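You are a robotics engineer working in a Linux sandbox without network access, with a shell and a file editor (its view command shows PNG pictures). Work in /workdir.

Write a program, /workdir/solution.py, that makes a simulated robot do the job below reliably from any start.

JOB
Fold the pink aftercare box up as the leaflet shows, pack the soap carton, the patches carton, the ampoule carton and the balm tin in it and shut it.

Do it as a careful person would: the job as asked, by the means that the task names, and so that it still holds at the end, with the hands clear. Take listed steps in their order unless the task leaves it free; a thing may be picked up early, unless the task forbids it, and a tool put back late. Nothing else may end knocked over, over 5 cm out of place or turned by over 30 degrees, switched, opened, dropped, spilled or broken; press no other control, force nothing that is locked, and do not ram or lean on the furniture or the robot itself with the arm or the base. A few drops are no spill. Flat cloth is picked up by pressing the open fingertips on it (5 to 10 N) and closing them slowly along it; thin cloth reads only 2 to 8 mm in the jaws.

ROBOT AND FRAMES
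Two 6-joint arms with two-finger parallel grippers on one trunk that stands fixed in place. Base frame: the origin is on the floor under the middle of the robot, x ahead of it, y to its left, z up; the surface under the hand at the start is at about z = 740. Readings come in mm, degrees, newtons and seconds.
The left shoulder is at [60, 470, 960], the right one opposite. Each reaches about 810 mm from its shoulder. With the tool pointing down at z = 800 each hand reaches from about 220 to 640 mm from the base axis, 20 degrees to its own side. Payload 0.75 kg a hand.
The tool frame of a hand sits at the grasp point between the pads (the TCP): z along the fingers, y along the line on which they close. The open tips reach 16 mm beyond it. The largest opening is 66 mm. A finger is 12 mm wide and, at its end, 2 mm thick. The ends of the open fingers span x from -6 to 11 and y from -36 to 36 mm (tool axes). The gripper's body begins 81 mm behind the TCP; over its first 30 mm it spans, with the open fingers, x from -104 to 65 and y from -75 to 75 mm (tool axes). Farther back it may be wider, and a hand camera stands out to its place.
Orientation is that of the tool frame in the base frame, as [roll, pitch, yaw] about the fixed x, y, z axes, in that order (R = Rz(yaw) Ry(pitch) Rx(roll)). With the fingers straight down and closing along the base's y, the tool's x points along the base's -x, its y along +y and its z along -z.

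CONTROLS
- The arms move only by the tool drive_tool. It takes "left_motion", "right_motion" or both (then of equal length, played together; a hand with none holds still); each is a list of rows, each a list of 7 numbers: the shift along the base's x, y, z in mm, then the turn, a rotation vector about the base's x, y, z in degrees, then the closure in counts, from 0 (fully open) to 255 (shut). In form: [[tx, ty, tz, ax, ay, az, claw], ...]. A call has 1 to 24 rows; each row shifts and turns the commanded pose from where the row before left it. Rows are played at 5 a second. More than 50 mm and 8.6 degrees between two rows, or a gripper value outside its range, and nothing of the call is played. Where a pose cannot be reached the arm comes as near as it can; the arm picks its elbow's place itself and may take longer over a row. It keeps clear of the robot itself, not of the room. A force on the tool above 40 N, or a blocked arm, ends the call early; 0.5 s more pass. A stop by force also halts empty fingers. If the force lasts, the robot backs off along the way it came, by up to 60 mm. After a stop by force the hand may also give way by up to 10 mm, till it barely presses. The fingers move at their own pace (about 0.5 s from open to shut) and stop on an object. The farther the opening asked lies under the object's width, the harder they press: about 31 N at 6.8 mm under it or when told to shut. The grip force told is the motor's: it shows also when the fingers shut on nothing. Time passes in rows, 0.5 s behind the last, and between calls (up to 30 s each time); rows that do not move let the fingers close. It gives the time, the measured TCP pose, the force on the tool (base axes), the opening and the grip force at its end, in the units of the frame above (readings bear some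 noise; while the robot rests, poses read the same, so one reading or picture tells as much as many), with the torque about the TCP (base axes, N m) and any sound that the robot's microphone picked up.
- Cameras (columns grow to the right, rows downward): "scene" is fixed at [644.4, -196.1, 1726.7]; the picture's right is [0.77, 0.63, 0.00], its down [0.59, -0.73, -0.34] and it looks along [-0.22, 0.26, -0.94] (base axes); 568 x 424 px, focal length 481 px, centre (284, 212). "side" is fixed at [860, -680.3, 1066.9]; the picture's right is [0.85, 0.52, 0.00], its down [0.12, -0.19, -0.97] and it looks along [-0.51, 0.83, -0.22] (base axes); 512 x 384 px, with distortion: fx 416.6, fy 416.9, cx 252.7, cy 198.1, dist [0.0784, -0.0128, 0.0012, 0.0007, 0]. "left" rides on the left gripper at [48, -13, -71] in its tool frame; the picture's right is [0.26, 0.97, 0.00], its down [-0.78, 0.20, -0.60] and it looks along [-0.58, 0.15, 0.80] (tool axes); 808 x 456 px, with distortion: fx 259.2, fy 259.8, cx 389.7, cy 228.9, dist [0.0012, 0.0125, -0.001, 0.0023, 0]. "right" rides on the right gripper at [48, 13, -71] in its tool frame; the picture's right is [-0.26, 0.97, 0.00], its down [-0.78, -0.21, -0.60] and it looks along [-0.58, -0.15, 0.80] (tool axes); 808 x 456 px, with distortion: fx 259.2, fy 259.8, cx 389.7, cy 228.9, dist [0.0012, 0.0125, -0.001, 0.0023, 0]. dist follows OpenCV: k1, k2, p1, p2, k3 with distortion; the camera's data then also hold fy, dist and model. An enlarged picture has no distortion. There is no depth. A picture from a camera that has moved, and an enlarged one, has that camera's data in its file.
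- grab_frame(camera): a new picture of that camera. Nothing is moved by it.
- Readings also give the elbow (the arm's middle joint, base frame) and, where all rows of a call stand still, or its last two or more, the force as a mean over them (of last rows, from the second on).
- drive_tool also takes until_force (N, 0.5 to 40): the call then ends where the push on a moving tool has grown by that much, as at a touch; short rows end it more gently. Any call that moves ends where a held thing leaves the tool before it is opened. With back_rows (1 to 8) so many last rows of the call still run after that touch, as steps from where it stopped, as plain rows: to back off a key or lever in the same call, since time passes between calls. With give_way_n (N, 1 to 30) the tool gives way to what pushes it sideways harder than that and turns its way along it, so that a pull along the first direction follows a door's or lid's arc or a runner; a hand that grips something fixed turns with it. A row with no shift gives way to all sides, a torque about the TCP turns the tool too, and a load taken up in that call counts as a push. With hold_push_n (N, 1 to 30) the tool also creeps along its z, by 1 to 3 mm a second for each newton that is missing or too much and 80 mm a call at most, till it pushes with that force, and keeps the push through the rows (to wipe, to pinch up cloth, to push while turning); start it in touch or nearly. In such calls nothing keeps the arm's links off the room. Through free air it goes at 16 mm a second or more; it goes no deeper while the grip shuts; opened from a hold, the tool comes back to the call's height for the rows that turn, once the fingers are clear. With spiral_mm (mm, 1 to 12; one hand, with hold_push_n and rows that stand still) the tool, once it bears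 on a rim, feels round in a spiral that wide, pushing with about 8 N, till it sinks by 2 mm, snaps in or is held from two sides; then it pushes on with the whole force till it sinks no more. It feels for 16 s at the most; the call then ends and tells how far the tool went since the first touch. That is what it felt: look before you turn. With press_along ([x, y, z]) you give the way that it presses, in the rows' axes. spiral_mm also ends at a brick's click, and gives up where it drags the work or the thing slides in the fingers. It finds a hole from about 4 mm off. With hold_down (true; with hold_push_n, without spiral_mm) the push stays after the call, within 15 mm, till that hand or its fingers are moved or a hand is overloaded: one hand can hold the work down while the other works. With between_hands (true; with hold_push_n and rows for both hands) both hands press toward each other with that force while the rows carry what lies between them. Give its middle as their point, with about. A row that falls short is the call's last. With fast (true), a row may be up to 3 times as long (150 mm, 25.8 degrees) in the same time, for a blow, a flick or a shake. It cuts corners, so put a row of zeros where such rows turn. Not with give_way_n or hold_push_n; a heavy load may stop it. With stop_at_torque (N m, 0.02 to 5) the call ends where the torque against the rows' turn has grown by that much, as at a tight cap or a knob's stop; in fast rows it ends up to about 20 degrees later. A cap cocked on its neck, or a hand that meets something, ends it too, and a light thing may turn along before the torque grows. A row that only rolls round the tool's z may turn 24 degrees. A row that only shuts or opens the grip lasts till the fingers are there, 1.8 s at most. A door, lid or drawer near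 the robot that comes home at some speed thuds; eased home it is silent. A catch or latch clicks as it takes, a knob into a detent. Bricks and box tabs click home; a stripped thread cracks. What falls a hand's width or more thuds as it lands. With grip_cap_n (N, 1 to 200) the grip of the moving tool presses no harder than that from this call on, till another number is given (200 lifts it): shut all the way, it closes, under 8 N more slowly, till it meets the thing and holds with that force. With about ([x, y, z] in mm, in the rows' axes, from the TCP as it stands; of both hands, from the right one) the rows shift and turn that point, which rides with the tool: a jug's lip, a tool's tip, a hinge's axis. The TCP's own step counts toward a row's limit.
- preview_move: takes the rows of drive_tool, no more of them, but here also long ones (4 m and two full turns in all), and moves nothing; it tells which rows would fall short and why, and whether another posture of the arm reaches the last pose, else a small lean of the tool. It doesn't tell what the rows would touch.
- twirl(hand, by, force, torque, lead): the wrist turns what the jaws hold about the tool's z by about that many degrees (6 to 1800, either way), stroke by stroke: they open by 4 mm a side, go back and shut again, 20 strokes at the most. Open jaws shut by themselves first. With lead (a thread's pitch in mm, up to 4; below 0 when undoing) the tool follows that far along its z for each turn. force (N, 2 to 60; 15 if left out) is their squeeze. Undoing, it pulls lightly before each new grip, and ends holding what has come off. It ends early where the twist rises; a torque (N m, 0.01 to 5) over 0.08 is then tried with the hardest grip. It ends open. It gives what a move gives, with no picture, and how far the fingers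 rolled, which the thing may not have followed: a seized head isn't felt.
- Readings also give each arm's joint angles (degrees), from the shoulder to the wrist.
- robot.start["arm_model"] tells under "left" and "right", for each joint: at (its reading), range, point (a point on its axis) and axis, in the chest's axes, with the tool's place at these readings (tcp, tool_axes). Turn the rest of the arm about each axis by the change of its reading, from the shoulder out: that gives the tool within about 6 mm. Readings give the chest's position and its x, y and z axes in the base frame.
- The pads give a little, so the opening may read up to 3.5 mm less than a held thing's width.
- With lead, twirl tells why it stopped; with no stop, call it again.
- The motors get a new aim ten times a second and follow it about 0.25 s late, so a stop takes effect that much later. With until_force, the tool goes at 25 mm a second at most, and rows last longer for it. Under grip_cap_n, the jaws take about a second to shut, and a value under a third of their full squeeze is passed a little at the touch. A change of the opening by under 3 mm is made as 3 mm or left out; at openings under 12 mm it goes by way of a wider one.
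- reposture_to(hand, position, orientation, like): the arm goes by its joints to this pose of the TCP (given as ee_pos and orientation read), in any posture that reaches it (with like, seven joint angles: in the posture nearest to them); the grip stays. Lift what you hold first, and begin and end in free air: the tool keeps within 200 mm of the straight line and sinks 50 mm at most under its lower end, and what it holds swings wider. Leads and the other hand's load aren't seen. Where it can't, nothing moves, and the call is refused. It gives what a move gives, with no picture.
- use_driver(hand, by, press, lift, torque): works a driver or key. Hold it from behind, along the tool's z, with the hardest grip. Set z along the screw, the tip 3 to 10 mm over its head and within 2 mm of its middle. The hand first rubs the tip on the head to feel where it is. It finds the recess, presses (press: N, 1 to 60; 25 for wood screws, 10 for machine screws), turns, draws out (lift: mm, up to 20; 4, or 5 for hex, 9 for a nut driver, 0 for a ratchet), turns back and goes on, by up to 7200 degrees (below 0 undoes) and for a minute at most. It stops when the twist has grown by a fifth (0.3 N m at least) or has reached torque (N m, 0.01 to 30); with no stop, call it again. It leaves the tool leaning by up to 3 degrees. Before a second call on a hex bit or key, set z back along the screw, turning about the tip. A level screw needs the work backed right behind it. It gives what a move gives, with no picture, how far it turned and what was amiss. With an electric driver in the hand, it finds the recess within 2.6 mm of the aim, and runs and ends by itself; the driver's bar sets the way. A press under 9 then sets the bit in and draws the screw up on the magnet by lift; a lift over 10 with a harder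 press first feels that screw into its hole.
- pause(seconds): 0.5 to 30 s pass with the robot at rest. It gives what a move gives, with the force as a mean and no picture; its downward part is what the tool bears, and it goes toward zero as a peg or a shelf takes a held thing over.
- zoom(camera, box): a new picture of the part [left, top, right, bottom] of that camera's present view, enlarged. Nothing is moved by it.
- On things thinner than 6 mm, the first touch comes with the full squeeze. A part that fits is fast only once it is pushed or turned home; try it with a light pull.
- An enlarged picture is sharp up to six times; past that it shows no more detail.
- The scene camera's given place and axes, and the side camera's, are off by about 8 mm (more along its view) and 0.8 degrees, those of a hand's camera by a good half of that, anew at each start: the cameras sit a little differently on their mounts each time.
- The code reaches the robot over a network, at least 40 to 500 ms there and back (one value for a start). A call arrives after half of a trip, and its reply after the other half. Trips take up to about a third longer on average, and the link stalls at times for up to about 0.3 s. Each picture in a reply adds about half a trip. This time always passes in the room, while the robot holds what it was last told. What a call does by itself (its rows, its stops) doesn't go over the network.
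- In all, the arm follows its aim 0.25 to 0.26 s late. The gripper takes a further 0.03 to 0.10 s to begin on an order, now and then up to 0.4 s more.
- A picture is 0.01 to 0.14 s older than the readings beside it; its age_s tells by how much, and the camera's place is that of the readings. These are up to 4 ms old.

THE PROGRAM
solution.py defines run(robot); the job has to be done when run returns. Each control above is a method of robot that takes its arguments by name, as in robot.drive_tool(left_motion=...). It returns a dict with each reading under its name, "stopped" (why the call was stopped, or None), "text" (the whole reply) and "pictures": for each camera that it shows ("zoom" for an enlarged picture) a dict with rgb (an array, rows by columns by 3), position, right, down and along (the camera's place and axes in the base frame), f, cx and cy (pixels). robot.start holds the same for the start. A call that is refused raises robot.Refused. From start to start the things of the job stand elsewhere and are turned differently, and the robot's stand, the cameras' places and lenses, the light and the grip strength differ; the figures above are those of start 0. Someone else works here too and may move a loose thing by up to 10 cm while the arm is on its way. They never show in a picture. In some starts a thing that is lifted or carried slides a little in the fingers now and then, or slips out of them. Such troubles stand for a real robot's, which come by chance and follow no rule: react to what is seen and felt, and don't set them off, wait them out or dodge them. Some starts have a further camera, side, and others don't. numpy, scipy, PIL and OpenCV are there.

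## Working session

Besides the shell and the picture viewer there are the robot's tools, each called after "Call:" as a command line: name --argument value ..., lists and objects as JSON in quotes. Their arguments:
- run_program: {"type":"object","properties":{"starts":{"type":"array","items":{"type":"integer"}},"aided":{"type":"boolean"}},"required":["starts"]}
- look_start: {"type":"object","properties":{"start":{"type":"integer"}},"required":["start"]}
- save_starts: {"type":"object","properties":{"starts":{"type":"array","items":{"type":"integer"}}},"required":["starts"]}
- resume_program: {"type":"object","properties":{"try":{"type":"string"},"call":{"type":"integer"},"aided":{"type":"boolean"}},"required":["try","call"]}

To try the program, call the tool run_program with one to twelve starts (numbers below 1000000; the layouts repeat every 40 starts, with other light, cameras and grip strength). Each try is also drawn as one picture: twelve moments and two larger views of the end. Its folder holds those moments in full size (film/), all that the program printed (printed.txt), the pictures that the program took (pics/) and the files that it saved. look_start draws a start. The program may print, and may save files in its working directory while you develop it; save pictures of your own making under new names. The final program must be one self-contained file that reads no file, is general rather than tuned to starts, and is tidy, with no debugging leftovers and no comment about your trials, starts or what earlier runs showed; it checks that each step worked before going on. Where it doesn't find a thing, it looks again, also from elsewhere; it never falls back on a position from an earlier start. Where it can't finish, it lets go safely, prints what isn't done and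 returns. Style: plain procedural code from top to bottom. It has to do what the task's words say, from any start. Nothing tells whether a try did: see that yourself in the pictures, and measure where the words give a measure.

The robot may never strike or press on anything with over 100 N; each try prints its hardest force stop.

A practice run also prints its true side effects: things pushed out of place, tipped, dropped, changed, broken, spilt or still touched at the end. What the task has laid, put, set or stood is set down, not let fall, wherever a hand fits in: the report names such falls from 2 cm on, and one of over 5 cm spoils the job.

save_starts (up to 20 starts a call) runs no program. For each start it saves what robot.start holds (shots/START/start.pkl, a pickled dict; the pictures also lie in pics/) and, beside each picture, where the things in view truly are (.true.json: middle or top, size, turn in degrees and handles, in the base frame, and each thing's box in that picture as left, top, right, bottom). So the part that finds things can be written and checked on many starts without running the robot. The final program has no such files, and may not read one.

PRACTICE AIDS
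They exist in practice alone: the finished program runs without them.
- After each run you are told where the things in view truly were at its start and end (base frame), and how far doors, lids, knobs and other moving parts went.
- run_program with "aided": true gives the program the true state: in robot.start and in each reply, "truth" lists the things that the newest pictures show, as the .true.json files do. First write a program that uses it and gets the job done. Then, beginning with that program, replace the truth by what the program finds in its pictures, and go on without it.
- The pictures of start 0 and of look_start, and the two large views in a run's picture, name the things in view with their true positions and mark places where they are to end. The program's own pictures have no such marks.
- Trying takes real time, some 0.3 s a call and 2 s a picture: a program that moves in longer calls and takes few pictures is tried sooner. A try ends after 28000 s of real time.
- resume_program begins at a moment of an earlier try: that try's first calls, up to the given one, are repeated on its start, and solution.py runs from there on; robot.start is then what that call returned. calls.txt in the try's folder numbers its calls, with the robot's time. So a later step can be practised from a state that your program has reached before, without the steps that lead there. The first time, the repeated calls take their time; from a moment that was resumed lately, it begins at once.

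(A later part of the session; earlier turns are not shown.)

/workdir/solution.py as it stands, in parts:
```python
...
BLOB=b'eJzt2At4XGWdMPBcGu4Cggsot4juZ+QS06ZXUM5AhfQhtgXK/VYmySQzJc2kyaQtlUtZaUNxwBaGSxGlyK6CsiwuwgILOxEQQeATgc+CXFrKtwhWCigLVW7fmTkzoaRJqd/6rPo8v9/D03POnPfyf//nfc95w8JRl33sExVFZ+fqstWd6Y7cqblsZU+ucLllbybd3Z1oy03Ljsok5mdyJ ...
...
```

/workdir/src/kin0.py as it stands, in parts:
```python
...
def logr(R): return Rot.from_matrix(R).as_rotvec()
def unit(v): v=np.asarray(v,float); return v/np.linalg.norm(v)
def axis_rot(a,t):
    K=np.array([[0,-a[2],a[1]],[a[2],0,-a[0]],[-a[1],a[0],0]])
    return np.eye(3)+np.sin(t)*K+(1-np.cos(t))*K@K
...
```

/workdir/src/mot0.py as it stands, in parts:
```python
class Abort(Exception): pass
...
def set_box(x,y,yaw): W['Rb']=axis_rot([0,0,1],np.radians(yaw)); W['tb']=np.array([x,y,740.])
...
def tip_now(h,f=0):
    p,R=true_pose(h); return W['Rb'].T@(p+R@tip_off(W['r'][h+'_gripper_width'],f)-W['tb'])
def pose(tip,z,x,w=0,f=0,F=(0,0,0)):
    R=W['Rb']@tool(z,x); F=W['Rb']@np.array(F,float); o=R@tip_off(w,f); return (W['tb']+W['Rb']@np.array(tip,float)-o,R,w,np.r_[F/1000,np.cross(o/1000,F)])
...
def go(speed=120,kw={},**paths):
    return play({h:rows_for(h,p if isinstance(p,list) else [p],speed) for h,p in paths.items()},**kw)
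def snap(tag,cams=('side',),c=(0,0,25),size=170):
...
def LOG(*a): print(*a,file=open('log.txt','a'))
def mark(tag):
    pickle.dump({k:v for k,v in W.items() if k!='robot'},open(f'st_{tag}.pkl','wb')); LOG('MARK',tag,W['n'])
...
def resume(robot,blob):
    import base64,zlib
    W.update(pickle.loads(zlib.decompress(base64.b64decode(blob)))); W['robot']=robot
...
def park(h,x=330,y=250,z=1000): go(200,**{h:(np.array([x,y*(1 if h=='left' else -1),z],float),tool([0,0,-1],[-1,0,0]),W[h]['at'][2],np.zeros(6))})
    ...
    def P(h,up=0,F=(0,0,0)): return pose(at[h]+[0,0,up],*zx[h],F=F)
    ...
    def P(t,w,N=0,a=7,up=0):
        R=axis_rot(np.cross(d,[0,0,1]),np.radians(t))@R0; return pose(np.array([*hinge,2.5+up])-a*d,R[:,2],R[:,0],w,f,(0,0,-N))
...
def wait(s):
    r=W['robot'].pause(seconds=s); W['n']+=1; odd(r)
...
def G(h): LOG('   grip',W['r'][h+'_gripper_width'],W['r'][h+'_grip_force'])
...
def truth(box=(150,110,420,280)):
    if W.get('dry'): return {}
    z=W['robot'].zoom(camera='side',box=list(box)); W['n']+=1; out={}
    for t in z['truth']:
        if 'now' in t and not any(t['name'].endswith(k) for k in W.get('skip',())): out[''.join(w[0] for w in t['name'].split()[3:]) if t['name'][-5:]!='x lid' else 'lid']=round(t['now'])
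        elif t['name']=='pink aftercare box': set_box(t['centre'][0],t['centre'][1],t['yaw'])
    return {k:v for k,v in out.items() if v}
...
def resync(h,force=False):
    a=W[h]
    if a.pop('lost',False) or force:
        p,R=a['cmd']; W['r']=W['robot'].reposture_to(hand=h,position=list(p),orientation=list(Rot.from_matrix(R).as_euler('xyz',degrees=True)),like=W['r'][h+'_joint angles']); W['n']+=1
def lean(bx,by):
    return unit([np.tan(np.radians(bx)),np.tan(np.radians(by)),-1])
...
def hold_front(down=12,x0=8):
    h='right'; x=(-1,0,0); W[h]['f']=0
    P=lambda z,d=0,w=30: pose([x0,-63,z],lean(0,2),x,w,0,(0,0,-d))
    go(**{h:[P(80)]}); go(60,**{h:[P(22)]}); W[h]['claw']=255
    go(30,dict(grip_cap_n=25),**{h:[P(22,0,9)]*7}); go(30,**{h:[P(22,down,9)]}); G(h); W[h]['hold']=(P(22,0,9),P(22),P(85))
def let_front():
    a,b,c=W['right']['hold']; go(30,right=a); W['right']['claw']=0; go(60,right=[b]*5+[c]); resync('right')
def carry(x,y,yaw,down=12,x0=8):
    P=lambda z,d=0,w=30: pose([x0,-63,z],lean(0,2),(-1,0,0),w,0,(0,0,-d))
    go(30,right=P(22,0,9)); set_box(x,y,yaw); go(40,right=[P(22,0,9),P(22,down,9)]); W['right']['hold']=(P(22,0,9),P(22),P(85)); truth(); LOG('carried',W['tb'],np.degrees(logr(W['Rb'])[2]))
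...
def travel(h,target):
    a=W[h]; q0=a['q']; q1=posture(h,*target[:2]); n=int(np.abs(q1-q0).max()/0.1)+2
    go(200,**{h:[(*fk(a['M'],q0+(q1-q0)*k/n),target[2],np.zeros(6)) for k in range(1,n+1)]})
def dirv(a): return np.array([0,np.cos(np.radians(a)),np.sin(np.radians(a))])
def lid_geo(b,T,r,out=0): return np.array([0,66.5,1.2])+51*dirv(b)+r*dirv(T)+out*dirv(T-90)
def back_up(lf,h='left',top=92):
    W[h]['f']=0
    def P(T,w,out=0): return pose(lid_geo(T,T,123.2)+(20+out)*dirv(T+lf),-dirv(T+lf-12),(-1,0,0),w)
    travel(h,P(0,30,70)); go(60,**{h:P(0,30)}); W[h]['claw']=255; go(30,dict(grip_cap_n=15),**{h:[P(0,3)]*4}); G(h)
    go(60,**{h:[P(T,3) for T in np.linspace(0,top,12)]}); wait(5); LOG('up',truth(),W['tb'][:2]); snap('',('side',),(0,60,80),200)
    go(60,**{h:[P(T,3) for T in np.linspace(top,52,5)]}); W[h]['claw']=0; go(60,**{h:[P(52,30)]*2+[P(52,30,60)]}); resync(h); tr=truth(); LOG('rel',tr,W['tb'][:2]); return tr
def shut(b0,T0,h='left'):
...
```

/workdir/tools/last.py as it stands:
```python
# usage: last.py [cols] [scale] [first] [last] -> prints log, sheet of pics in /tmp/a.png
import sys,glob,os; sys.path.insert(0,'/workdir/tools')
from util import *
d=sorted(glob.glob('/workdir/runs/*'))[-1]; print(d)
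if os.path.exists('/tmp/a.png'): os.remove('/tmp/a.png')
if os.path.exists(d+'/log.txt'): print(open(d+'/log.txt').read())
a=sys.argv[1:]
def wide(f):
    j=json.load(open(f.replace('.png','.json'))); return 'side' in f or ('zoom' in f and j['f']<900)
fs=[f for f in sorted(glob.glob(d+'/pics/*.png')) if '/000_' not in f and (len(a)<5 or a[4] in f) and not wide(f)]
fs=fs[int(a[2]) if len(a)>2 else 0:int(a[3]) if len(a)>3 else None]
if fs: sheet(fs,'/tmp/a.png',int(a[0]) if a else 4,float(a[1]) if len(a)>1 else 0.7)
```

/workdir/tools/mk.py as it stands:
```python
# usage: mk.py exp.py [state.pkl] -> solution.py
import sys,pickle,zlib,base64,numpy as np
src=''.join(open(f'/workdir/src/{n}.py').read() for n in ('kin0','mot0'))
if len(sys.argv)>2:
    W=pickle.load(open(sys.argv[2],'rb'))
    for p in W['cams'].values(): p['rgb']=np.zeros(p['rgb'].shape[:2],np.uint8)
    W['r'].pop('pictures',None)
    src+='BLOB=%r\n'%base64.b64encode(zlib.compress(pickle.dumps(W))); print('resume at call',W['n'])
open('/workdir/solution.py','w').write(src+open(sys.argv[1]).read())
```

```bash
cd /workdir && python tools/last.py 2 1
```

```text
/workdir/runs/046_start5
[366. 109. 740.]
V 1.7 -1.0 0.0 0.2 -3.4
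   grip 51.2 6.3
   grip 22.1 0.0
s1 {'rlw': 12}
rel {'rlw': 12} [368. 113.]
   grip 62.0 7.1
20.9 [(64, 36, 54, 52.5, 6.3, 10), (81, 44, 48, 48.5, 6.6, 23), (89, 44, 43, 48.5, 7.3, 26)]
s {'rlw': 68} [367. 112.]
rel {'rlw': 38} [363. 113.]
   grip 52.5 3.6
20.1 [(73, 26, 45, 40.9, 0.0, 13), (90, 36, 39, 32.7, 0.1, 13), (108, 44, 31, 27.1, 0.1, 29), (116, 44, 25, 21.1, 0.2, 25), (125, 44, 18, 15.5, 0.0, 27), (134, 44, 15, 11.2, 0.0, 25)]
s {'rlw': 156} [363. 113.]
rel {'rlw': 91} [363. 112.]
46 [(122, 32, 39, 36.6, 0.0, 16), (138, 35, 32, 29.7, 0.1, 24), (146, 33, 28, 25.4, 0.1, 21)]
s {'rlw': 153} [363. 112.]
rel {'rlw': 91} [363. 113.]
MARK rw 467
V 1.6 -0.6 0.4 1.4 -3.7
   grip 45.2 7.2
   grip 42.2 7.2
s1 {'llw': 55, 'rlw': 91}
rel {'llw': 30, 'lid': -3, 'bw': -1, 'rlw': 91} [355. 118.]
   grip 51.2 1.5
21.6 [(65, 24, 50, 45.9, 0.1, 22), (91, 40, 41, 43.2, 7.3, 26), (100, 44, 37, 42.9, 6.2, 28)]
s {'llw': 29, 'rlw': 91} [366. 114.]
rel {'llw': 29, 'rlw': 91} [374. 109.]
   grip 59.7 7.3
23.5 [(64, 23, 52, 52.1, 7.4, 23), (82, 34, 46, 41.6, 1.1, 19), (99, 44, 39, 32.0, 0.1, 19), (108, 44, 33, 31.7, 0.1, 23), (117, 44, 27, 23.1, 0.1, 23), (125, 44, 21, 17.2, 0.0, 23)]
s {'llw': 126, 'rlw': 91} [373. 109.]
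rel {'llw': 74, 'rlw': 91} [375. 108.]
46 [(114, 26, 43, 43.6, 0.1, 21), (130, 36, 36, 33.7, 0.0, 20), (146, 33, 28, 27.1, 0.1, 11)]
s {'llw': 148, 'rlw': 91} [374. 108.]
rel {'llw': 87, 'rlw': 91} [374. 108.]
MARK lw 513
V 1.4 -1.3 0.2 0.9 -3.8
   grip 47.9 6.9
   grip 39.6 6.5
s1 {'lf': 50, 'llw': 87, 'rlw': 91}
rel {'lf': 25, 'llw': 87, 'rlw': 91} [366. 102.]
   grip 58.7 8.1
19.9 [(67, 30, 50, 48.8, 6.5, 22), (84, 41, 45, 43.6, 7.1, 22), (93, 44, 41, 42.2, 6.0, 24), (101, 44, 35, 42.2, 6.5, 24)]
s {'lf': 62, 'rlw': 91, 'llw': 87} [361.  91.]
rel {'lf': 42, 'rlw': 91, 'llw': 87} [355.  79.]
   grip 50.2 3.4
25.8 [(84, 30, 46, 41.6, 0.1, 22), (101, 38, 39, 36.6, 0.0, 23), (109, 42, 34, 31.4, 0.0, 24), (117, 44, 29, 24.8, 0.1, 24), (126, 44, 22, 19.1, 0.1, 24), (134, 42, 19, 17.5, 0.0, 14)]
s {'lf': 137, 'llw': 87, 'rlw': 91} [355.  79.]
rel {'lf': 78, 'rlw': 91, 'llw': 87} [355.  80.]
47.3 [(119, 28, 42, 39.9, 0.1, 23), (136, 35, 34, 31.4, 0.1, 25), (152, 30, 26, 24.1, 0.1, 11)]
s {'lf': 156, 'llw': 87, 'rlw': 91} [355.  80.]
rel {'lf': 92, 'rlw': 91, 'llw': 87} [355.  80.]
MARK flap 559
 561 {'box': [355.0, 80.0, 742.0, -23.0, 0], 'lf': 92, 'rlw': 91, 'llw': 87, 'rbe': 82, 'lbe': 85, 'rs': 89, 'ls': 89} ('l', [0.7, 194.7, 93.2], [-1.3, 0.2, -4.1]) ('r', [102.5, -315.3, 241.3], [2.1, 3.4, 0.4])
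```

```bash
cd /workdir && python - <<'E'
s=open('src/mot0.py').read()
s=s.replace("    def P(T,w,out=0): return pose(lid_geo(T,T,123.2)+(20+out)*dirv(T+lf),-dirv(T+lf-12),(-1,0,0),w)\n",
"    def P(b,w,out=0):\n        T=b*0.88; F=T+lf-b*0.08; return pose(lid_geo(b,T,123.2)+(24+out)*dirv(F),-dirv(F-b*0.06),(-1,0,0),w)\n")
open('src/mot0.py','w').write(s)
E
cat > exp/e5.py <<'E'
def main(robot):
    resume(robot,BLOB); truth(); hold_front(); W['skip']=('side','front ear','wall top','inner wall','front wall')
    tr=back_up(92); mark('back')
    shut(tr.get('bw',52),tr.get('bw',52)+tr.get('lid',0)); let_front(); park('right'); wait(10); LOG(truth()); snap('',('side',),(0,0,50),150); mark('shut')
E
python tools/mk.py exp/e5.py `ls -d runs/* | tail -1`/st_flap.pkl && python tools/dry.py
```

```text
resume at call 559
  call 567 {'llim': 5, 'hands': -51}
up    call 570 {'llim': 5, 'hands': -51}
rel 110   call 577 {'hands': -22}
140    call 579 {'hands': -20}
160    call 581 {'hands': -25}
170   call 583 {'hands': -26}
180    call 585 {'hands': -25}
8   call 587 {'hands': -24}
16   call 589 {'hands': -24}
24   call 591 {'hands': -26}
  call 592 {'hands': -28}
rel    call 594 {'hands': -19}
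  call 595 {'hands': -29}
  call 596 {'hands': -4}
{}  
```

```bash
cd /workdir && python - <<'E'
s=open('src/mot0.py').read()
i=s.index('def back_up')
s=s[:i]+'''def back_up(lf,h='left',top=62):
    W[h]['f']=0
    def P(T,w,out=0):
        F=T*0.87+lf; return pose(lid_geo(0.58*T,T,123.2)+(24+out)*dirv(F),-dirv(F-T*0.1),(-1,0,0),w)
    travel(h,P(0,30,70)); go(60,**{h:P(0,30)}); W[h]['claw']=255; go(30,dict(grip_cap_n=15),**{h:[P(0,3)]*4}); G(h)
    go(60,**{h:[P(T,3) for T in np.linspace(0,top,8)]}); wait(4); LOG('up',truth(),W['tb'][:2])
    go(60,**{h:[P(T,3) for T in np.linspace(top,35,4)]}); W[h]['claw']=0; go(60,**{h:[P(35,30)]*5+[P(35,30,60)]}); resync(h); tr=truth(); LOG('rel',tr,W['tb'][:2]); return tr
def lid_pose(b,T,F=0,d=(0,0,0)):
    ln=np.interp(T,(30,70,110,170),(35,25,15,12)); z=lean(0,-ln); up=-z; fl=np.radians(ln+18)
    corner=lid_geo(b,T,123.2,1.2); nrm=np.array([0,np.cos(np.radians(ln)),-np.sin(np.radians(ln))])
    a=corner-16*up+10*nrm; c=lid_geo(b,T,105,1.2)+5*nrm*abs(nrm@dirv(T-90)); k=np.clip((T-(108-ln))/25,0,1)
    return pose(a*(1-k)+c*k+d,z,(0,-1,0),0,0,F*dirv(T+90))
def lid_push(b0,T0,Ts,B,h='left'):
    P=lid_pose; W[h]['f']=0
    go(**{h:[(W[h]['at'][0]+[0,0,50],*W[h]['at'][1:])]}); travel(h,P(b0,T0,d=(0,45,110))); go(**{h:[P(b0,T0,d=(0,30,-5))]})
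    for part in Ts:
        go(50,**{h:[P(B(T),T,1.5) for T in part]}); wait(1); LOG(part[-1],truth(),W['tb'][:2],tip_now(h).round(1),W['r'][h+'_wrist_force'])
        if part[-1] in (108,140,160,180): snap('',('side',),(0,0,60),170)
def back_push(b0,T0,h='left'):
    B=lambda T: np.interp(T,(T0,108),(b0,68)); lid_push(b0,T0,((T0,50,60,70),(80,90,100,108)),B); wait(4)
    go(60,**{h:[lid_pose(B(T),T) for T in (95,80,65,55)]+[lid_pose(B(55),55,d=(0,30,0)),lid_pose(B(55),55,d=(0,30,90))]}); tr=truth(); LOG('rel',tr); return tr
def shut(b0,T0,h='left'):
    S=lambda y,z: pose([0,y,z],lean(0,22),(0,-1,0),50); P=lid_pose
    travel('right',S(-95,100)); go(right=[S(-90,22)]); go(30,right=S(-73,22))
    B=lambda T: np.interp(T,(T0,110,160,180),(b0,64,78,90))
    lid_push(b0,T0,((T0,70,80,90,100,110),(120,130,140),(150,160),(165,170),(175,180)),B)
    for F in (8,16,24): go(30,**{h:[P(92,180,F)]}); wait(3); LOG(F,truth(),tip_now(h).round(1),W['r'][h+'_wrist_force'])
    go(right=[S(-100,22),S(-130,100)])
    go(30,**{h:[P(90,180),P(90,180,d=(0,0,30))]}); go(**{h:P(90,180,d=(0,0,130))}); wait(5); LOG('rel',truth()); snap('',('side',),(0,0,50),150)
'''
open('src/mot0.py','w').write(s)
E
cat > exp/e5.py <<'E'
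def main(robot):
    resume(robot,BLOB); truth(); hold_front(); W['skip']=('side','front ear','wall top','inner wall','front wall')
    tr=back_up(92); mark('back')
    tr=back_push(tr.get('bw',20),tr.get('bw',20)+tr.get('lid',14)); let_front(); park('right'); tr=truth(); mark('open')
    shut(tr.get('bw',38),tr.get('bw',38)+tr.get('lid',24)); park('right'); wait(10); LOG(truth()); mark('shut')
E
python tools/mk.py exp/e5.py `ls -d runs/* | tail -1`/st_flap.pkl && python tools/dry.py
```

```text
resume at call 559
  call 567 {'hands': 11}
up   call 569 {'hands': 11}
rel 70 108  rel 110   call 592 {'hands': 5}
140    call 594 {'hands': 1}
160    call 596 {'hands': 0}
170   call 598 {'hands': 1}
180    call 600 {'hands': 1}
8   call 602 {'hands': 1}
16   call 604 {'hands': 1}
24   call 606 {'hands': 0}
  call 608 {'hands': 2}
rel    call 610 {'hands': 7}
{} 
```

```bash
cd /workdir && sed -i "s/S=lambda y,z: pose(\[0,y,z\],lean(0,22),(0,-1,0),50)/S=lambda y,z: pose([0,y,z],lean(0,28),(0,-1,0),50)/; s/(35,25,15,12)/(35,25,20,22)/" src/mot0.py && python tools/mk.py exp/e5.py `ls -d runs/* | tail -1`/st_flap.pkl && python tools/dry.py
```

```text
resume at call 559
  call 567 {'hands': 11}
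up   call 569 {'hands': 11}
rel 70 108  rel 110   call 592 {'hands': 20}
140    call 594 {'hands': 3}
160    call 596 {'hands': 0}
170   call 598 {'hands': 1}
180    call 600 {'hands': 2}
8   call 602 {'hands': 3}
16   call 604 {'hands': 3}
24   call 606 {'hands': 3}
  call 608 {'hands': 20}
rel  {} 
```

Call:
resume_program --try "046_start5" --call 559 --aided true

```text
start 5: the program ran to its end; ended at 1161 s after 75 calls; force stops 0; side effects: none; picture: runs/047_start5/film.png
truly, at the start (base frame, mm): pink aftercare box middle [338.0, 89.0, 741.0], turned -21.0 degrees; soap carton middle [477.0, -87.0, 758.0], turned -48.0 degrees; pink aftercare box inside top [339.0, 91.0, 743.0], turned -21.0 degrees; patches carton middle [626.0, -88.0, 757.0], turned -48.0 degrees; ampoule carton middle [559.0, -13.0, 757.0], turned -48.0 degrees; balm tin middle [544.0, -161.0, 757.0], turned -48.0 degrees; pink aftercare box back wall middle [371.0, 176.0, 741.0], turned to -0.0 degrees (shut 90.0, open 0.0); pink aftercare box front wall middle [306.0, 3.0, 741.0], turned to -0.0 degrees (shut 90.0, open 0.0); pink aftercare box left side middle [233.0, 129.0, 741.0], turned to -0.0 degrees (shut 90.0, open 0.0); pink aftercare box right side middle [443.0, 50.0, 741.0], turned to -0.0 degrees (shut 90.0, open 0.0); pink aftercare box left back ear middle [266.0, 215.0, 741.0], turned to 0.0 degrees (shut 90.0, open 0.0); pink aftercare box wall top middle [295.0, -24.0, 741.0], turned to -0.0 degrees (shut 90.0, open 0.0); pink aftercare box right back ear middle [475.0, 136.0, 741.0], turned to 0.0 degrees (shut 90.0, open 0.0); pink aftercare box left front ear middle [201.0, 42.0, 741.0], turned to -0.0 degrees (shut 90.0, open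 0.0); pink aftercare box right front ear middle [410.0, -37.0, 741.0], turned to -0.0 degrees (shut 90.0, open 0.0); pink aftercare box inner wall middle [285.0, -51.0, 741.0], turned to -0.0 degrees (shut 90.0, open 0.0)
truly, at the end (base frame, mm): pink aftercare box middle [265.0, -84.0, 741.0], turned -81.0 degrees; soap carton middle [480.0, -94.0, 758.0], turned -46.0 degrees; pink aftercare box inside top [267.0, -84.0, 743.0], turned -81.0 degrees; patches carton middle [628.0, -90.0, 757.0], turned -46.0 degrees; ampoule carton middle [559.0, -18.0, 757.0], turned -46.0 degrees; balm tin middle [549.0, -166.0, 757.0], turned -46.0 degrees; pink aftercare box left lid wing middle [387.0, 20.0, 836.0], turned to 86.9 degrees (shut 90.0, open 0.0); pink aftercare box lid flap middle [439.0, -56.0, 878.0], turned to 92.1 degrees (shut 90.0, open 0.0); pink aftercare box lid middle [411.0, -61.0, 820.0], turned to 0.6 degrees (shut 90.0, open 0.0); pink aftercare box left back ear middle [321.0, -16.0, 768.0], turned to 85.6 degrees (shut 90.0, open 0.0); pink aftercare box right lid wing middle [413.0, -143.0, 836.0], turned to 91.0 degrees (shut 90.0, open 0.0); pink aftercare box back wall middle [349.0, -70.0, 759.0], turned to 43.9 degrees (shut 90.0, open 0.0); pink aftercare box left side middle [252.0, 2.0, 767.0], turned to 88.8 degrees (shut 90.0, open 0.0); pink aftercare box right back ear middle [339.0, -131.0, 768.0], turned to 85.4 degrees (shut 90.0, open 0.0); pink aftercare box wall top middle [203.0, -94.0, 793.0], turned to 81.7 degrees (shut 90.0, open 0.0); pink aftercare box right side middle [279.0, -170.0, 767.0], turned to 88.7 degrees (shut 90.0, open 0.0)
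truly, parts that move: pink aftercare box back wall turns from 90 (shut) to 0 (open) degrees: -0 at the start, -0.9 to 91.4 on the way, 43.9 at the end; pink aftercare box front wall turns from 90 (shut) to 0 (open) degrees: -0 at the start, -0 to 90.5 on the way, 89.5 at the end; pink aftercare box left side turns from 90 (shut) to 0 (open) degrees: -0 at the start, -0 to 89 on the way, 88.8 at the end; pink aftercare box right side turns from 90 (shut) to 0 (open) degrees: -0 at the start, -0 to 89 on the way, 88.7 at the end; pink aftercare box left back ear turns from 90 (shut) to 0 (open) degrees: 0 at the start, 0 to 114.4 on the way, 85.6 at the end; pink aftercare box wall top turns from 90 (shut) to 0 (open) degrees: -0 at the start, -0 to 85 on the way, 81.7 at the end; pink aftercare box right back ear turns from 90 (shut) to 0 (open) degrees: 0 at the start, 0 to 114.2 on the way, 85.4 at the end; pink aftercare box left front ear turns from 90 (shut) to 0 (open) degrees: -0 at the start, -0 to -0 on the way, -0 at the end
```

```bash
cd /workdir && python tools/last.py 3 0.9 | grep -v "^ [0-9]"
```

```text
/workdir/runs/047_start5
   grip 8.6 26.3
   grip 2.3 15.7
up {'lf': 78, 'lid': 33, 'llw': 87, 'rlw': 91, 'rbe': 82} [355.  79.]
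rel {'lf': 84, 'rbe': 82, 'lid': 14, 'lbe': 85, 'llw': 87} [356.  79.]
MARK back 573
70 {'lf': 98, 'lid': 53, 'rlw': 91, 'llw': 87, 'rbe': 82} [356.  79.] [  4.2 148.6 137.3] [-1.3, 3.0, -1.6]
108 {'rbe': 82, 'lbe': 85, 'bw': 7, 'lid': 21, 'llw': 87} [356.  79.] [ -0.7  52.9 146.7] [-4.2, 4.7, -0.6]
rel {'lf': 92, 'rbe': 82, 'lbe': 85, 'bw': 7, 'lid': 21}
MARK open 591
110 {'lid': -20, 'bw': 73, 'lf': 111, 'rbe': 88, 'lbe': 88, 'rlw': 91, 'llw': 87} [364.  96.] [  2.8  48.8 145.8] [-4.8, 9.1, 2.2]
140 {'lid': -30, 'bw': 91, 'rbe': 114, 'lf': 116, 'rlw': 91, 'lbe': 114, 'llw': 87} [368.  90.] [ 11.3  42.9 128. ] [-2.0, 21.3, 15.0]
  TEXT 606 ['stops so far: 1', 'stopped in row 5 (left hand): the arm was blocked (hand on something outside); the commanded pose is now the m']
STOP 606 stopped in row 5 (left hand): the arm was blocked (hand on something outside); t
  TEXT 607 ['stops so far: 1']
160 {'lid': 1, 'bw': 89, 'rbe': 90, 'rlw': 91, 'lbe': 90, 'lf': 93, 'llw': 87} [378.  69.] [ 9.  67.9 88.8] [1.2, -0.1, -0.8]
  TEXT 610 ['stops so far: 2', 'stopped in row 4 (left hand): the arm was blocked (hand on something outside); the commanded pose is now the m']
STOP 610 stopped in row 4 (left hand): the arm was blocked (hand on something outside); t
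  TEXT 611 ['stops so far: 2']
170 {'lid': 18, 'rlw': 91, 'bw': 90, 'rbe': 90, 'lf': 92, 'lbe': 90} [377.  57.] [30.4 59.3 88.3] [8.0, -3.8, -2.3]
  TEXT 613 ['stops so far: 3', 'stopped in row 3 (left hand): the arm was blocked (hand on something outside); the commanded pose is now the m']
STOP 613 stopped in row 3 (left hand): the arm was blocked (hand on something outside); t
  TEXT 614 ['stops so far: 3']
180 {'lid': 19, 'rlw': 91, 'rbe': 90, 'bw': 90, 'lf': 92, 'lbe': 90} [377.  49.] [34.5 65.2 76.3] [7.9, -4.0, -2.4]
  TEXT 617 ['stops so far: 4', 'stopped in row 4 (left hand): the arm was blocked (hand on something outside); the commanded pose is now the m']
STOP 617 stopped in row 4 (left hand): the arm was blocked (hand on something outside); t
  TEXT 618 ['stops so far: 4']
8 {'lid': 12, 'rbe': 90, 'bw': 90, 'rlw': 91, 'lbe': 90, 'lf': 92} [33.7 70.8 66.2] [8.9, -3.8, -2.7]
  TEXT 620 ['stops so far: 5', 'stopped in row 4 (left hand): the arm was blocked (hand on something outside); the commanded pose is now the m']
STOP 620 stopped in row 4 (left hand): the arm was blocked (hand on something outside); t
  TEXT 621 ['stops so far: 5']
16 {'bw': 90, 'rbe': 90, 'lid': 10, 'rlw': 91, 'lbe': 90} [28.4 74.1 50.7] [3.6, -2.0, -1.5]
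  TEXT 623 ['stops so far: 6', 'stopped in row 4 (left hand): the arm was blocked (hand on something outside); the commanded pose is now the m']
STOP 623 stopped in row 4 (left hand): the arm was blocked (hand on something outside); t
  TEXT 624 ['stops so far: 6']
24 {'bw': 90, 'rbe': 90, 'lid': 11, 'rlw': 91, 'lbe': 90} [30.7 74.4 48.7] [-1.6, 0.7, 1.5]
  TEXT 626 ['stops so far: 6']
  TEXT 627 ['stops so far: 6']
  TEXT 628 ['stops so far: 6']
  TEXT 629 ['stops so far: 6']
rel {'rbe': 85, 'bw': 44, 'rlw': 91, 'llw': 87, 'lbe': 86, 'lid': 1}
  TEXT 632 ['stops so far: 6']
  TEXT 633 ['stops so far: 6']
{'llw': 87, 'lf': 92, 'lid': 1, 'lbe': 86, 'rlw': 91, 'bw': 44, 'rbe': 85}
MARK shut 634
```

View /tmp/a.png

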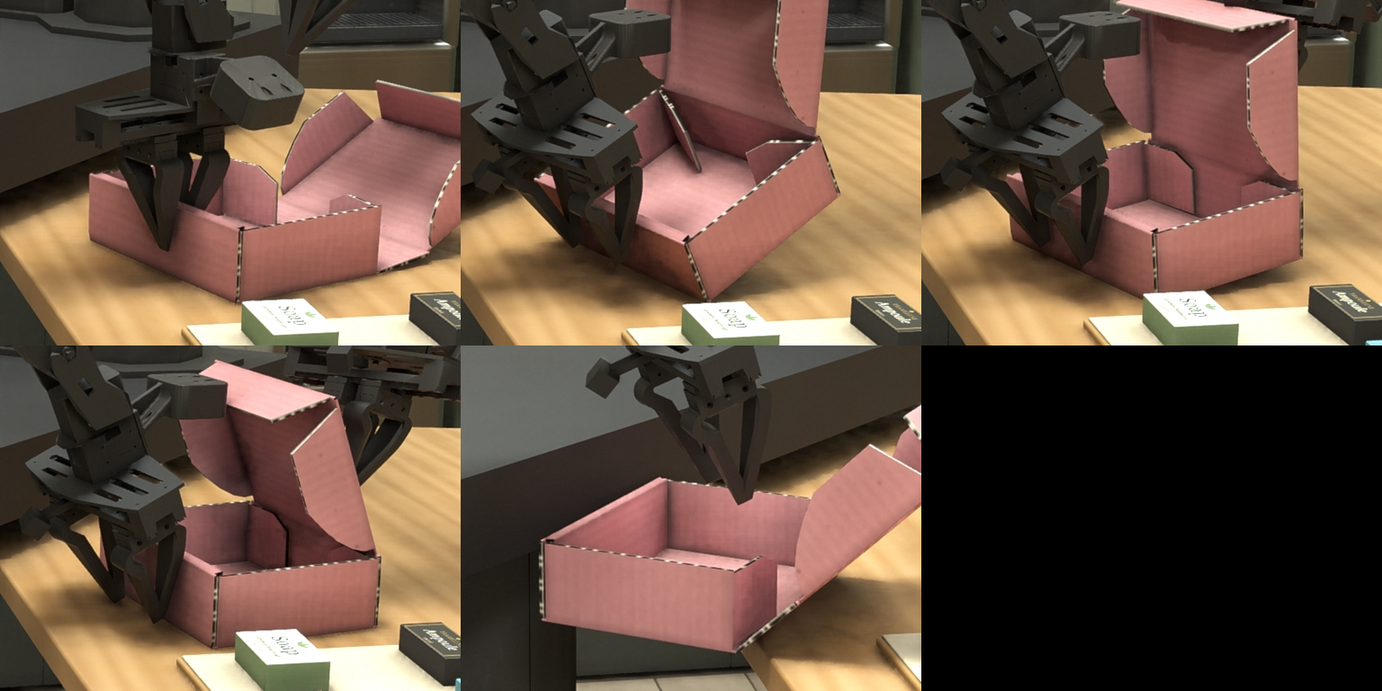

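```bash
cd /workdir
python - <<'E'
s=open('src/mot0.py').read()
i=s.index('def lid_pose')
s=s[:i]+'''def lid_pose(b,T,F=0,d=(0,0,0)):
    ln=np.clip(113-T,22,58); z=lean(0,-ln); r=np.interp(T,(100,150),(85,100)); nrm=np.array([0,np.cos(np.radians(ln)),-np.sin(np.radians(ln))])
    return pose(lid_geo(b,T,r,1.2+max(0,(123-r)*np.tan(np.radians(108-ln-T)))*(T<100))+5*nrm*np.sign(nrm@dirv(T-90))+d,z,(0,-1,0),0,0,F*dirv(T+90))
def lid_push(b0,T0,Ts,B,h='left'):
    P=lid_pose; W[h]['f']=0; back=45*dirv(max(T0,35)-15)
    go(**{h:[(W[h]['at'][0]+[0,0,50],*W[h]['at'][1:])]}); travel(h,P(b0,T0,d=back+(0,15,110))); go(**{h:[P(b0,T0,d=back+(0,15,-5)),P(b0,T0,d=8*dirv(T0-90))]})
    for part in Ts:
        go(50,**{h:[P(B(T),T,1.5) for T in part]}); wait(1); tr=truth2(); LOG(part[-1],tr,W['tb'][:2],tip_now(h).round(1),W['r'][h+'_wrist_force'])
        if part[-1] in (108,140,160,180): snap('',('side',),(0,0,60),170)
        if abs(tr.get('bw',0)+tr.get('lid',0)-part[-1])>25 and not W.get('dry'): raise Abort('lost lid')
def back_push(b0,T0,h='left'):
    B=lambda T: np.interp(T,(T0,108),(b0,64)); lid_push(b0,T0,((T0,50,60,70),(80,90,100,108)),B); wait(4)
    go(60,**{h:[lid_pose(B(T),T) for T in (95,80,65,55)]+[lid_pose(B(55),55,d=(0,55,20)),lid_pose(B(55),55,d=(0,55,120))]}); tr=truth2(); LOG('rel',tr); return tr
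def shut(b0,T0,h='left'):
    S=lambda y,z: pose([0,y,z],lean(0,24),(0,-1,0),50); P=lid_pose
    travel('right',S(-95,100)); go(right=[S(-90,22)]); go(30,right=S(-73,22))
    B=lambda T: np.interp(T,(T0,110,160,180),(b0,62,77,90))
    lid_push(b0,T0,((T0,70,80,90,100,110),(120,130,140)),B)
    go(right=[S(-100,22),S(-150,100)])
    for part in ((150,160),(165,170),(175,180)):
        go(50,**{h:[P(B(T),T,1.5) for T in part]}); wait(1); LOG(part[-1],truth2(),W['tb'][:2],tip_now(h).round(1),W['r'][h+'_wrist_force']); snap('',('side',),(0,0,60),170)
    mark('down')
    for F in (8,16,24): go(30,**{h:[P(92,180,F)]}); wait(3); LOG(F,truth2(),tip_now(h).round(1),W['r'][h+'_wrist_force'])
    go(30,**{h:[P(90,180),P(90,180,d=(0,0,30))]}); go(**{h:P(90,180,d=(0,0,130))}); wait(5); LOG('rel',truth2()); snap('',('side',),(0,0,50),150)
def truth2():
    if W.get('dry'): return {}
    a=truth(); z=W['robot'].zoom(camera='scene',box=[130,60,440,330]); W['n']+=1
    for t in z['truth']:
        if t['name'].endswith('back wall'): W['bw']=round(t['now'])
        if t['name'].endswith('box lid'): a['lid']=round(t['now'])
        if t['name'].endswith(('carton','tin')): W.setdefault('items',{})[t['name'].split()[0]]=t['centre']+[t['yaw']]
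    if not any(t['name'].endswith('back wall') for t in z['truth']) and 'bw' not in a:
        l=[t for t in z['truth'] if t['name'].endswith('box lid')]
        if l: T=np.degrees(np.arcsin(np.clip((l[0]['centre'][2]-741.2)/np.abs(51+61.6*np.exp(1j*np.radians(a['lid']))),-1,1))); c=W['Rb'].T@(l[0]['centre']-W['tb']); W['bw']=round(np.degrees(np.arctan2(c[2]-1.2,c[1]-66.5)-np.angle(51+61.6*np.exp(1j*np.radians(a['lid'])))))
    a.setdefault('bw',W.get('bw',0)); return a
def base_pose(tip,z,x,w=0,F=(0,0,0)):
    Rb,tb=W['Rb'],W['tb']; set_box(0,0,0); p=pose(tip,z,x,w,0,F); W['Rb'],W['tb']=Rb,tb; return p
def fetch(name,pts,H,N=5):
    x,y,z,yaw=W['items'][name]; R=axis_rot([0,0,1],np.radians(yaw)); p0=np.array([x,y,8+H]); u=unit([x-60,y+470,0]); b=np.radians(27); zz=u*np.sin(b)-[0,0,np.cos(b)]
    P=lambda d,up=0,F=0: base_pose(p0+R@[*d,0]+[0,0,up+2.3],zz,-R[:,1],30,(0,0,-F))
    travel('right',P((0,0),70)); go(right=P((0,0),10)); go(20,right=[P((0,0)),P((0,0),0,N)]); LOG('press',W['r']['right_wrist_force'])
    for d in pts: go(50,right=P(d,0,N)); LOG(W['r']['right_wrist_force'])
    go(40,right=[P(pts[-1]),P(pts[-1],15)]); go(right=P(pts[-1],80)); truth2(); LOG(W['items'])
def pack(name,wd,at,turn=0,op=4):
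    x,y,z,yaw=W['items'][name]; h='right'; yb=np.degrees(logr(W['Rb'])[2]); yaw=yb if name=='balm' else yaw; R=axis_rot([0,0,1],np.radians(yaw-turn))
    P=lambda up,w: base_pose([x,y,8+8+up],[0,0,-1],-R[:,0],w)
    travel(h,P(70,wd+14)); go(80,right=P(0,wd+14)); W[h]['claw']=255; go(60,dict(grip_cap_n=10),right=[P(0,wd)]*6); G(h)
    xx=axis_rot([0,0,1],np.radians(-turn))@[-1,0,0]; Q=lambda up,w,F=0: pose([*at,2.5+8+up],[0,0,-1],xx,w,0,(0,0,-F))
    go(right=[P(62,wd),Q(66,wd)]); go(60,right=Q(8,wd)); go(20,right=Q(0,wd,2)); W[h]['claw']=0; go(40,right=[Q(0,wd+op)]*5); G(h); go(60,right=Q(80,wd+op)); resync(h)
    truth2(); it=W['items'][name]; LOG(name,(W['Rb'].T@(it[:3]-W['tb'])).round(),it[3],W['tb'])
'''
open('src/mot0.py','w').write(s)
E
cat > exp/e5.py <<'E'
def main(robot):
    resume(robot,BLOB); W['items']=dict(soap=[480,-94,758,-46],patches=[628,-90,757,-46],ampoule=[559,-18,757,-46],balm=[549,-166,757,-46]); W['skip']+=('ear',)
    tr=truth2(); LOG(tr); tr=back_push(tr.get('bw',16),tr.get('bw',16)+tr.get('lid',14)); park('left',330,300)
    carry(322,40,-46); let_front(); truth2(); mark('open')
    pack('soap',42,(-38,-16))
    fetch('patches',[(0,-55),(-90,-55),(-90,-105)],18)
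    if W.get('dry'): W['items']['patches'][:2]=490,-98
    pack('patches',46,(38,29))
    fetch('ampoule',[(10,-105)],19)
    if W.get('dry'): W['items']['ampoule'][:2]=490,-98
    pack('ampoule',30,(37,-21)); pack('balm',46,(-34,34),90); snap('',('right',)); mark('packed')
    tr=truth2(); shut(tr.get('bw',38),tr.get('bw',38)+tr.get('lid',24)); park('right'); wait(10); LOG(truth2()); mark('shut')
E
python tools/mk.py exp/e5.py runs/047_start5/st_back.pkl && python tools/dry.py
```

```text
resume at call 573
{}   call 577 {'ltable': -9}
  call 578 {'ltable': -3}
70 108  rel carried soap   call 598 {'rreach': 8}
  call 599 {'rreach': 10, 'rlim': 6}
  call 600 {'rreach': 12, 'rlim': 5}
press   call 601 {'rlim': 8}
[-0.4, -0.1, 15.7] [-0.4, -0.1, 15.7] [-0.4, -0.1, 15.7] {'soap': [480, -94, 758, -46], 'patches': [628, -90, 757, -46], 'ampoule': [559, -18, 757, -46], 'balm': [549, -166, 757, -46]}   call 609 {'rreach': 6, 'rlim': 9}
  call 610 {'rreach': 7, 'rlim': 6}
  call 611 {'rreach': 10, 'rlim': 5}
  call 612 {'rreach': 10, 'rlim': 5}
  call 613 {'rreach': 4, 'rlim': 6}
patches   call 614 {'rreach': 5}
  call 615 {'rlim': 10}
  call 616 {'rlim': 9}
press [-0.4, -0.1, 15.7] {'soap': [480, -94, 758, -46], 'patches': [490, -98, 757, -46], 'ampoule': [559, -18, 757, -46], 'balm': [549, -166, 757, -46]} ampoule   call 628 {'rlim': 7}
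  call 629 {'rlim': 7}
  call 630 {'rlim': 7}
unreachable right 6 [321.  86. 832.] [ 41.  52.  51.  -0.  77. 175.]
unreachable right 6 [321.  86. 832.] [ 41.  52.  51.  -0.  77. 175.] 
```

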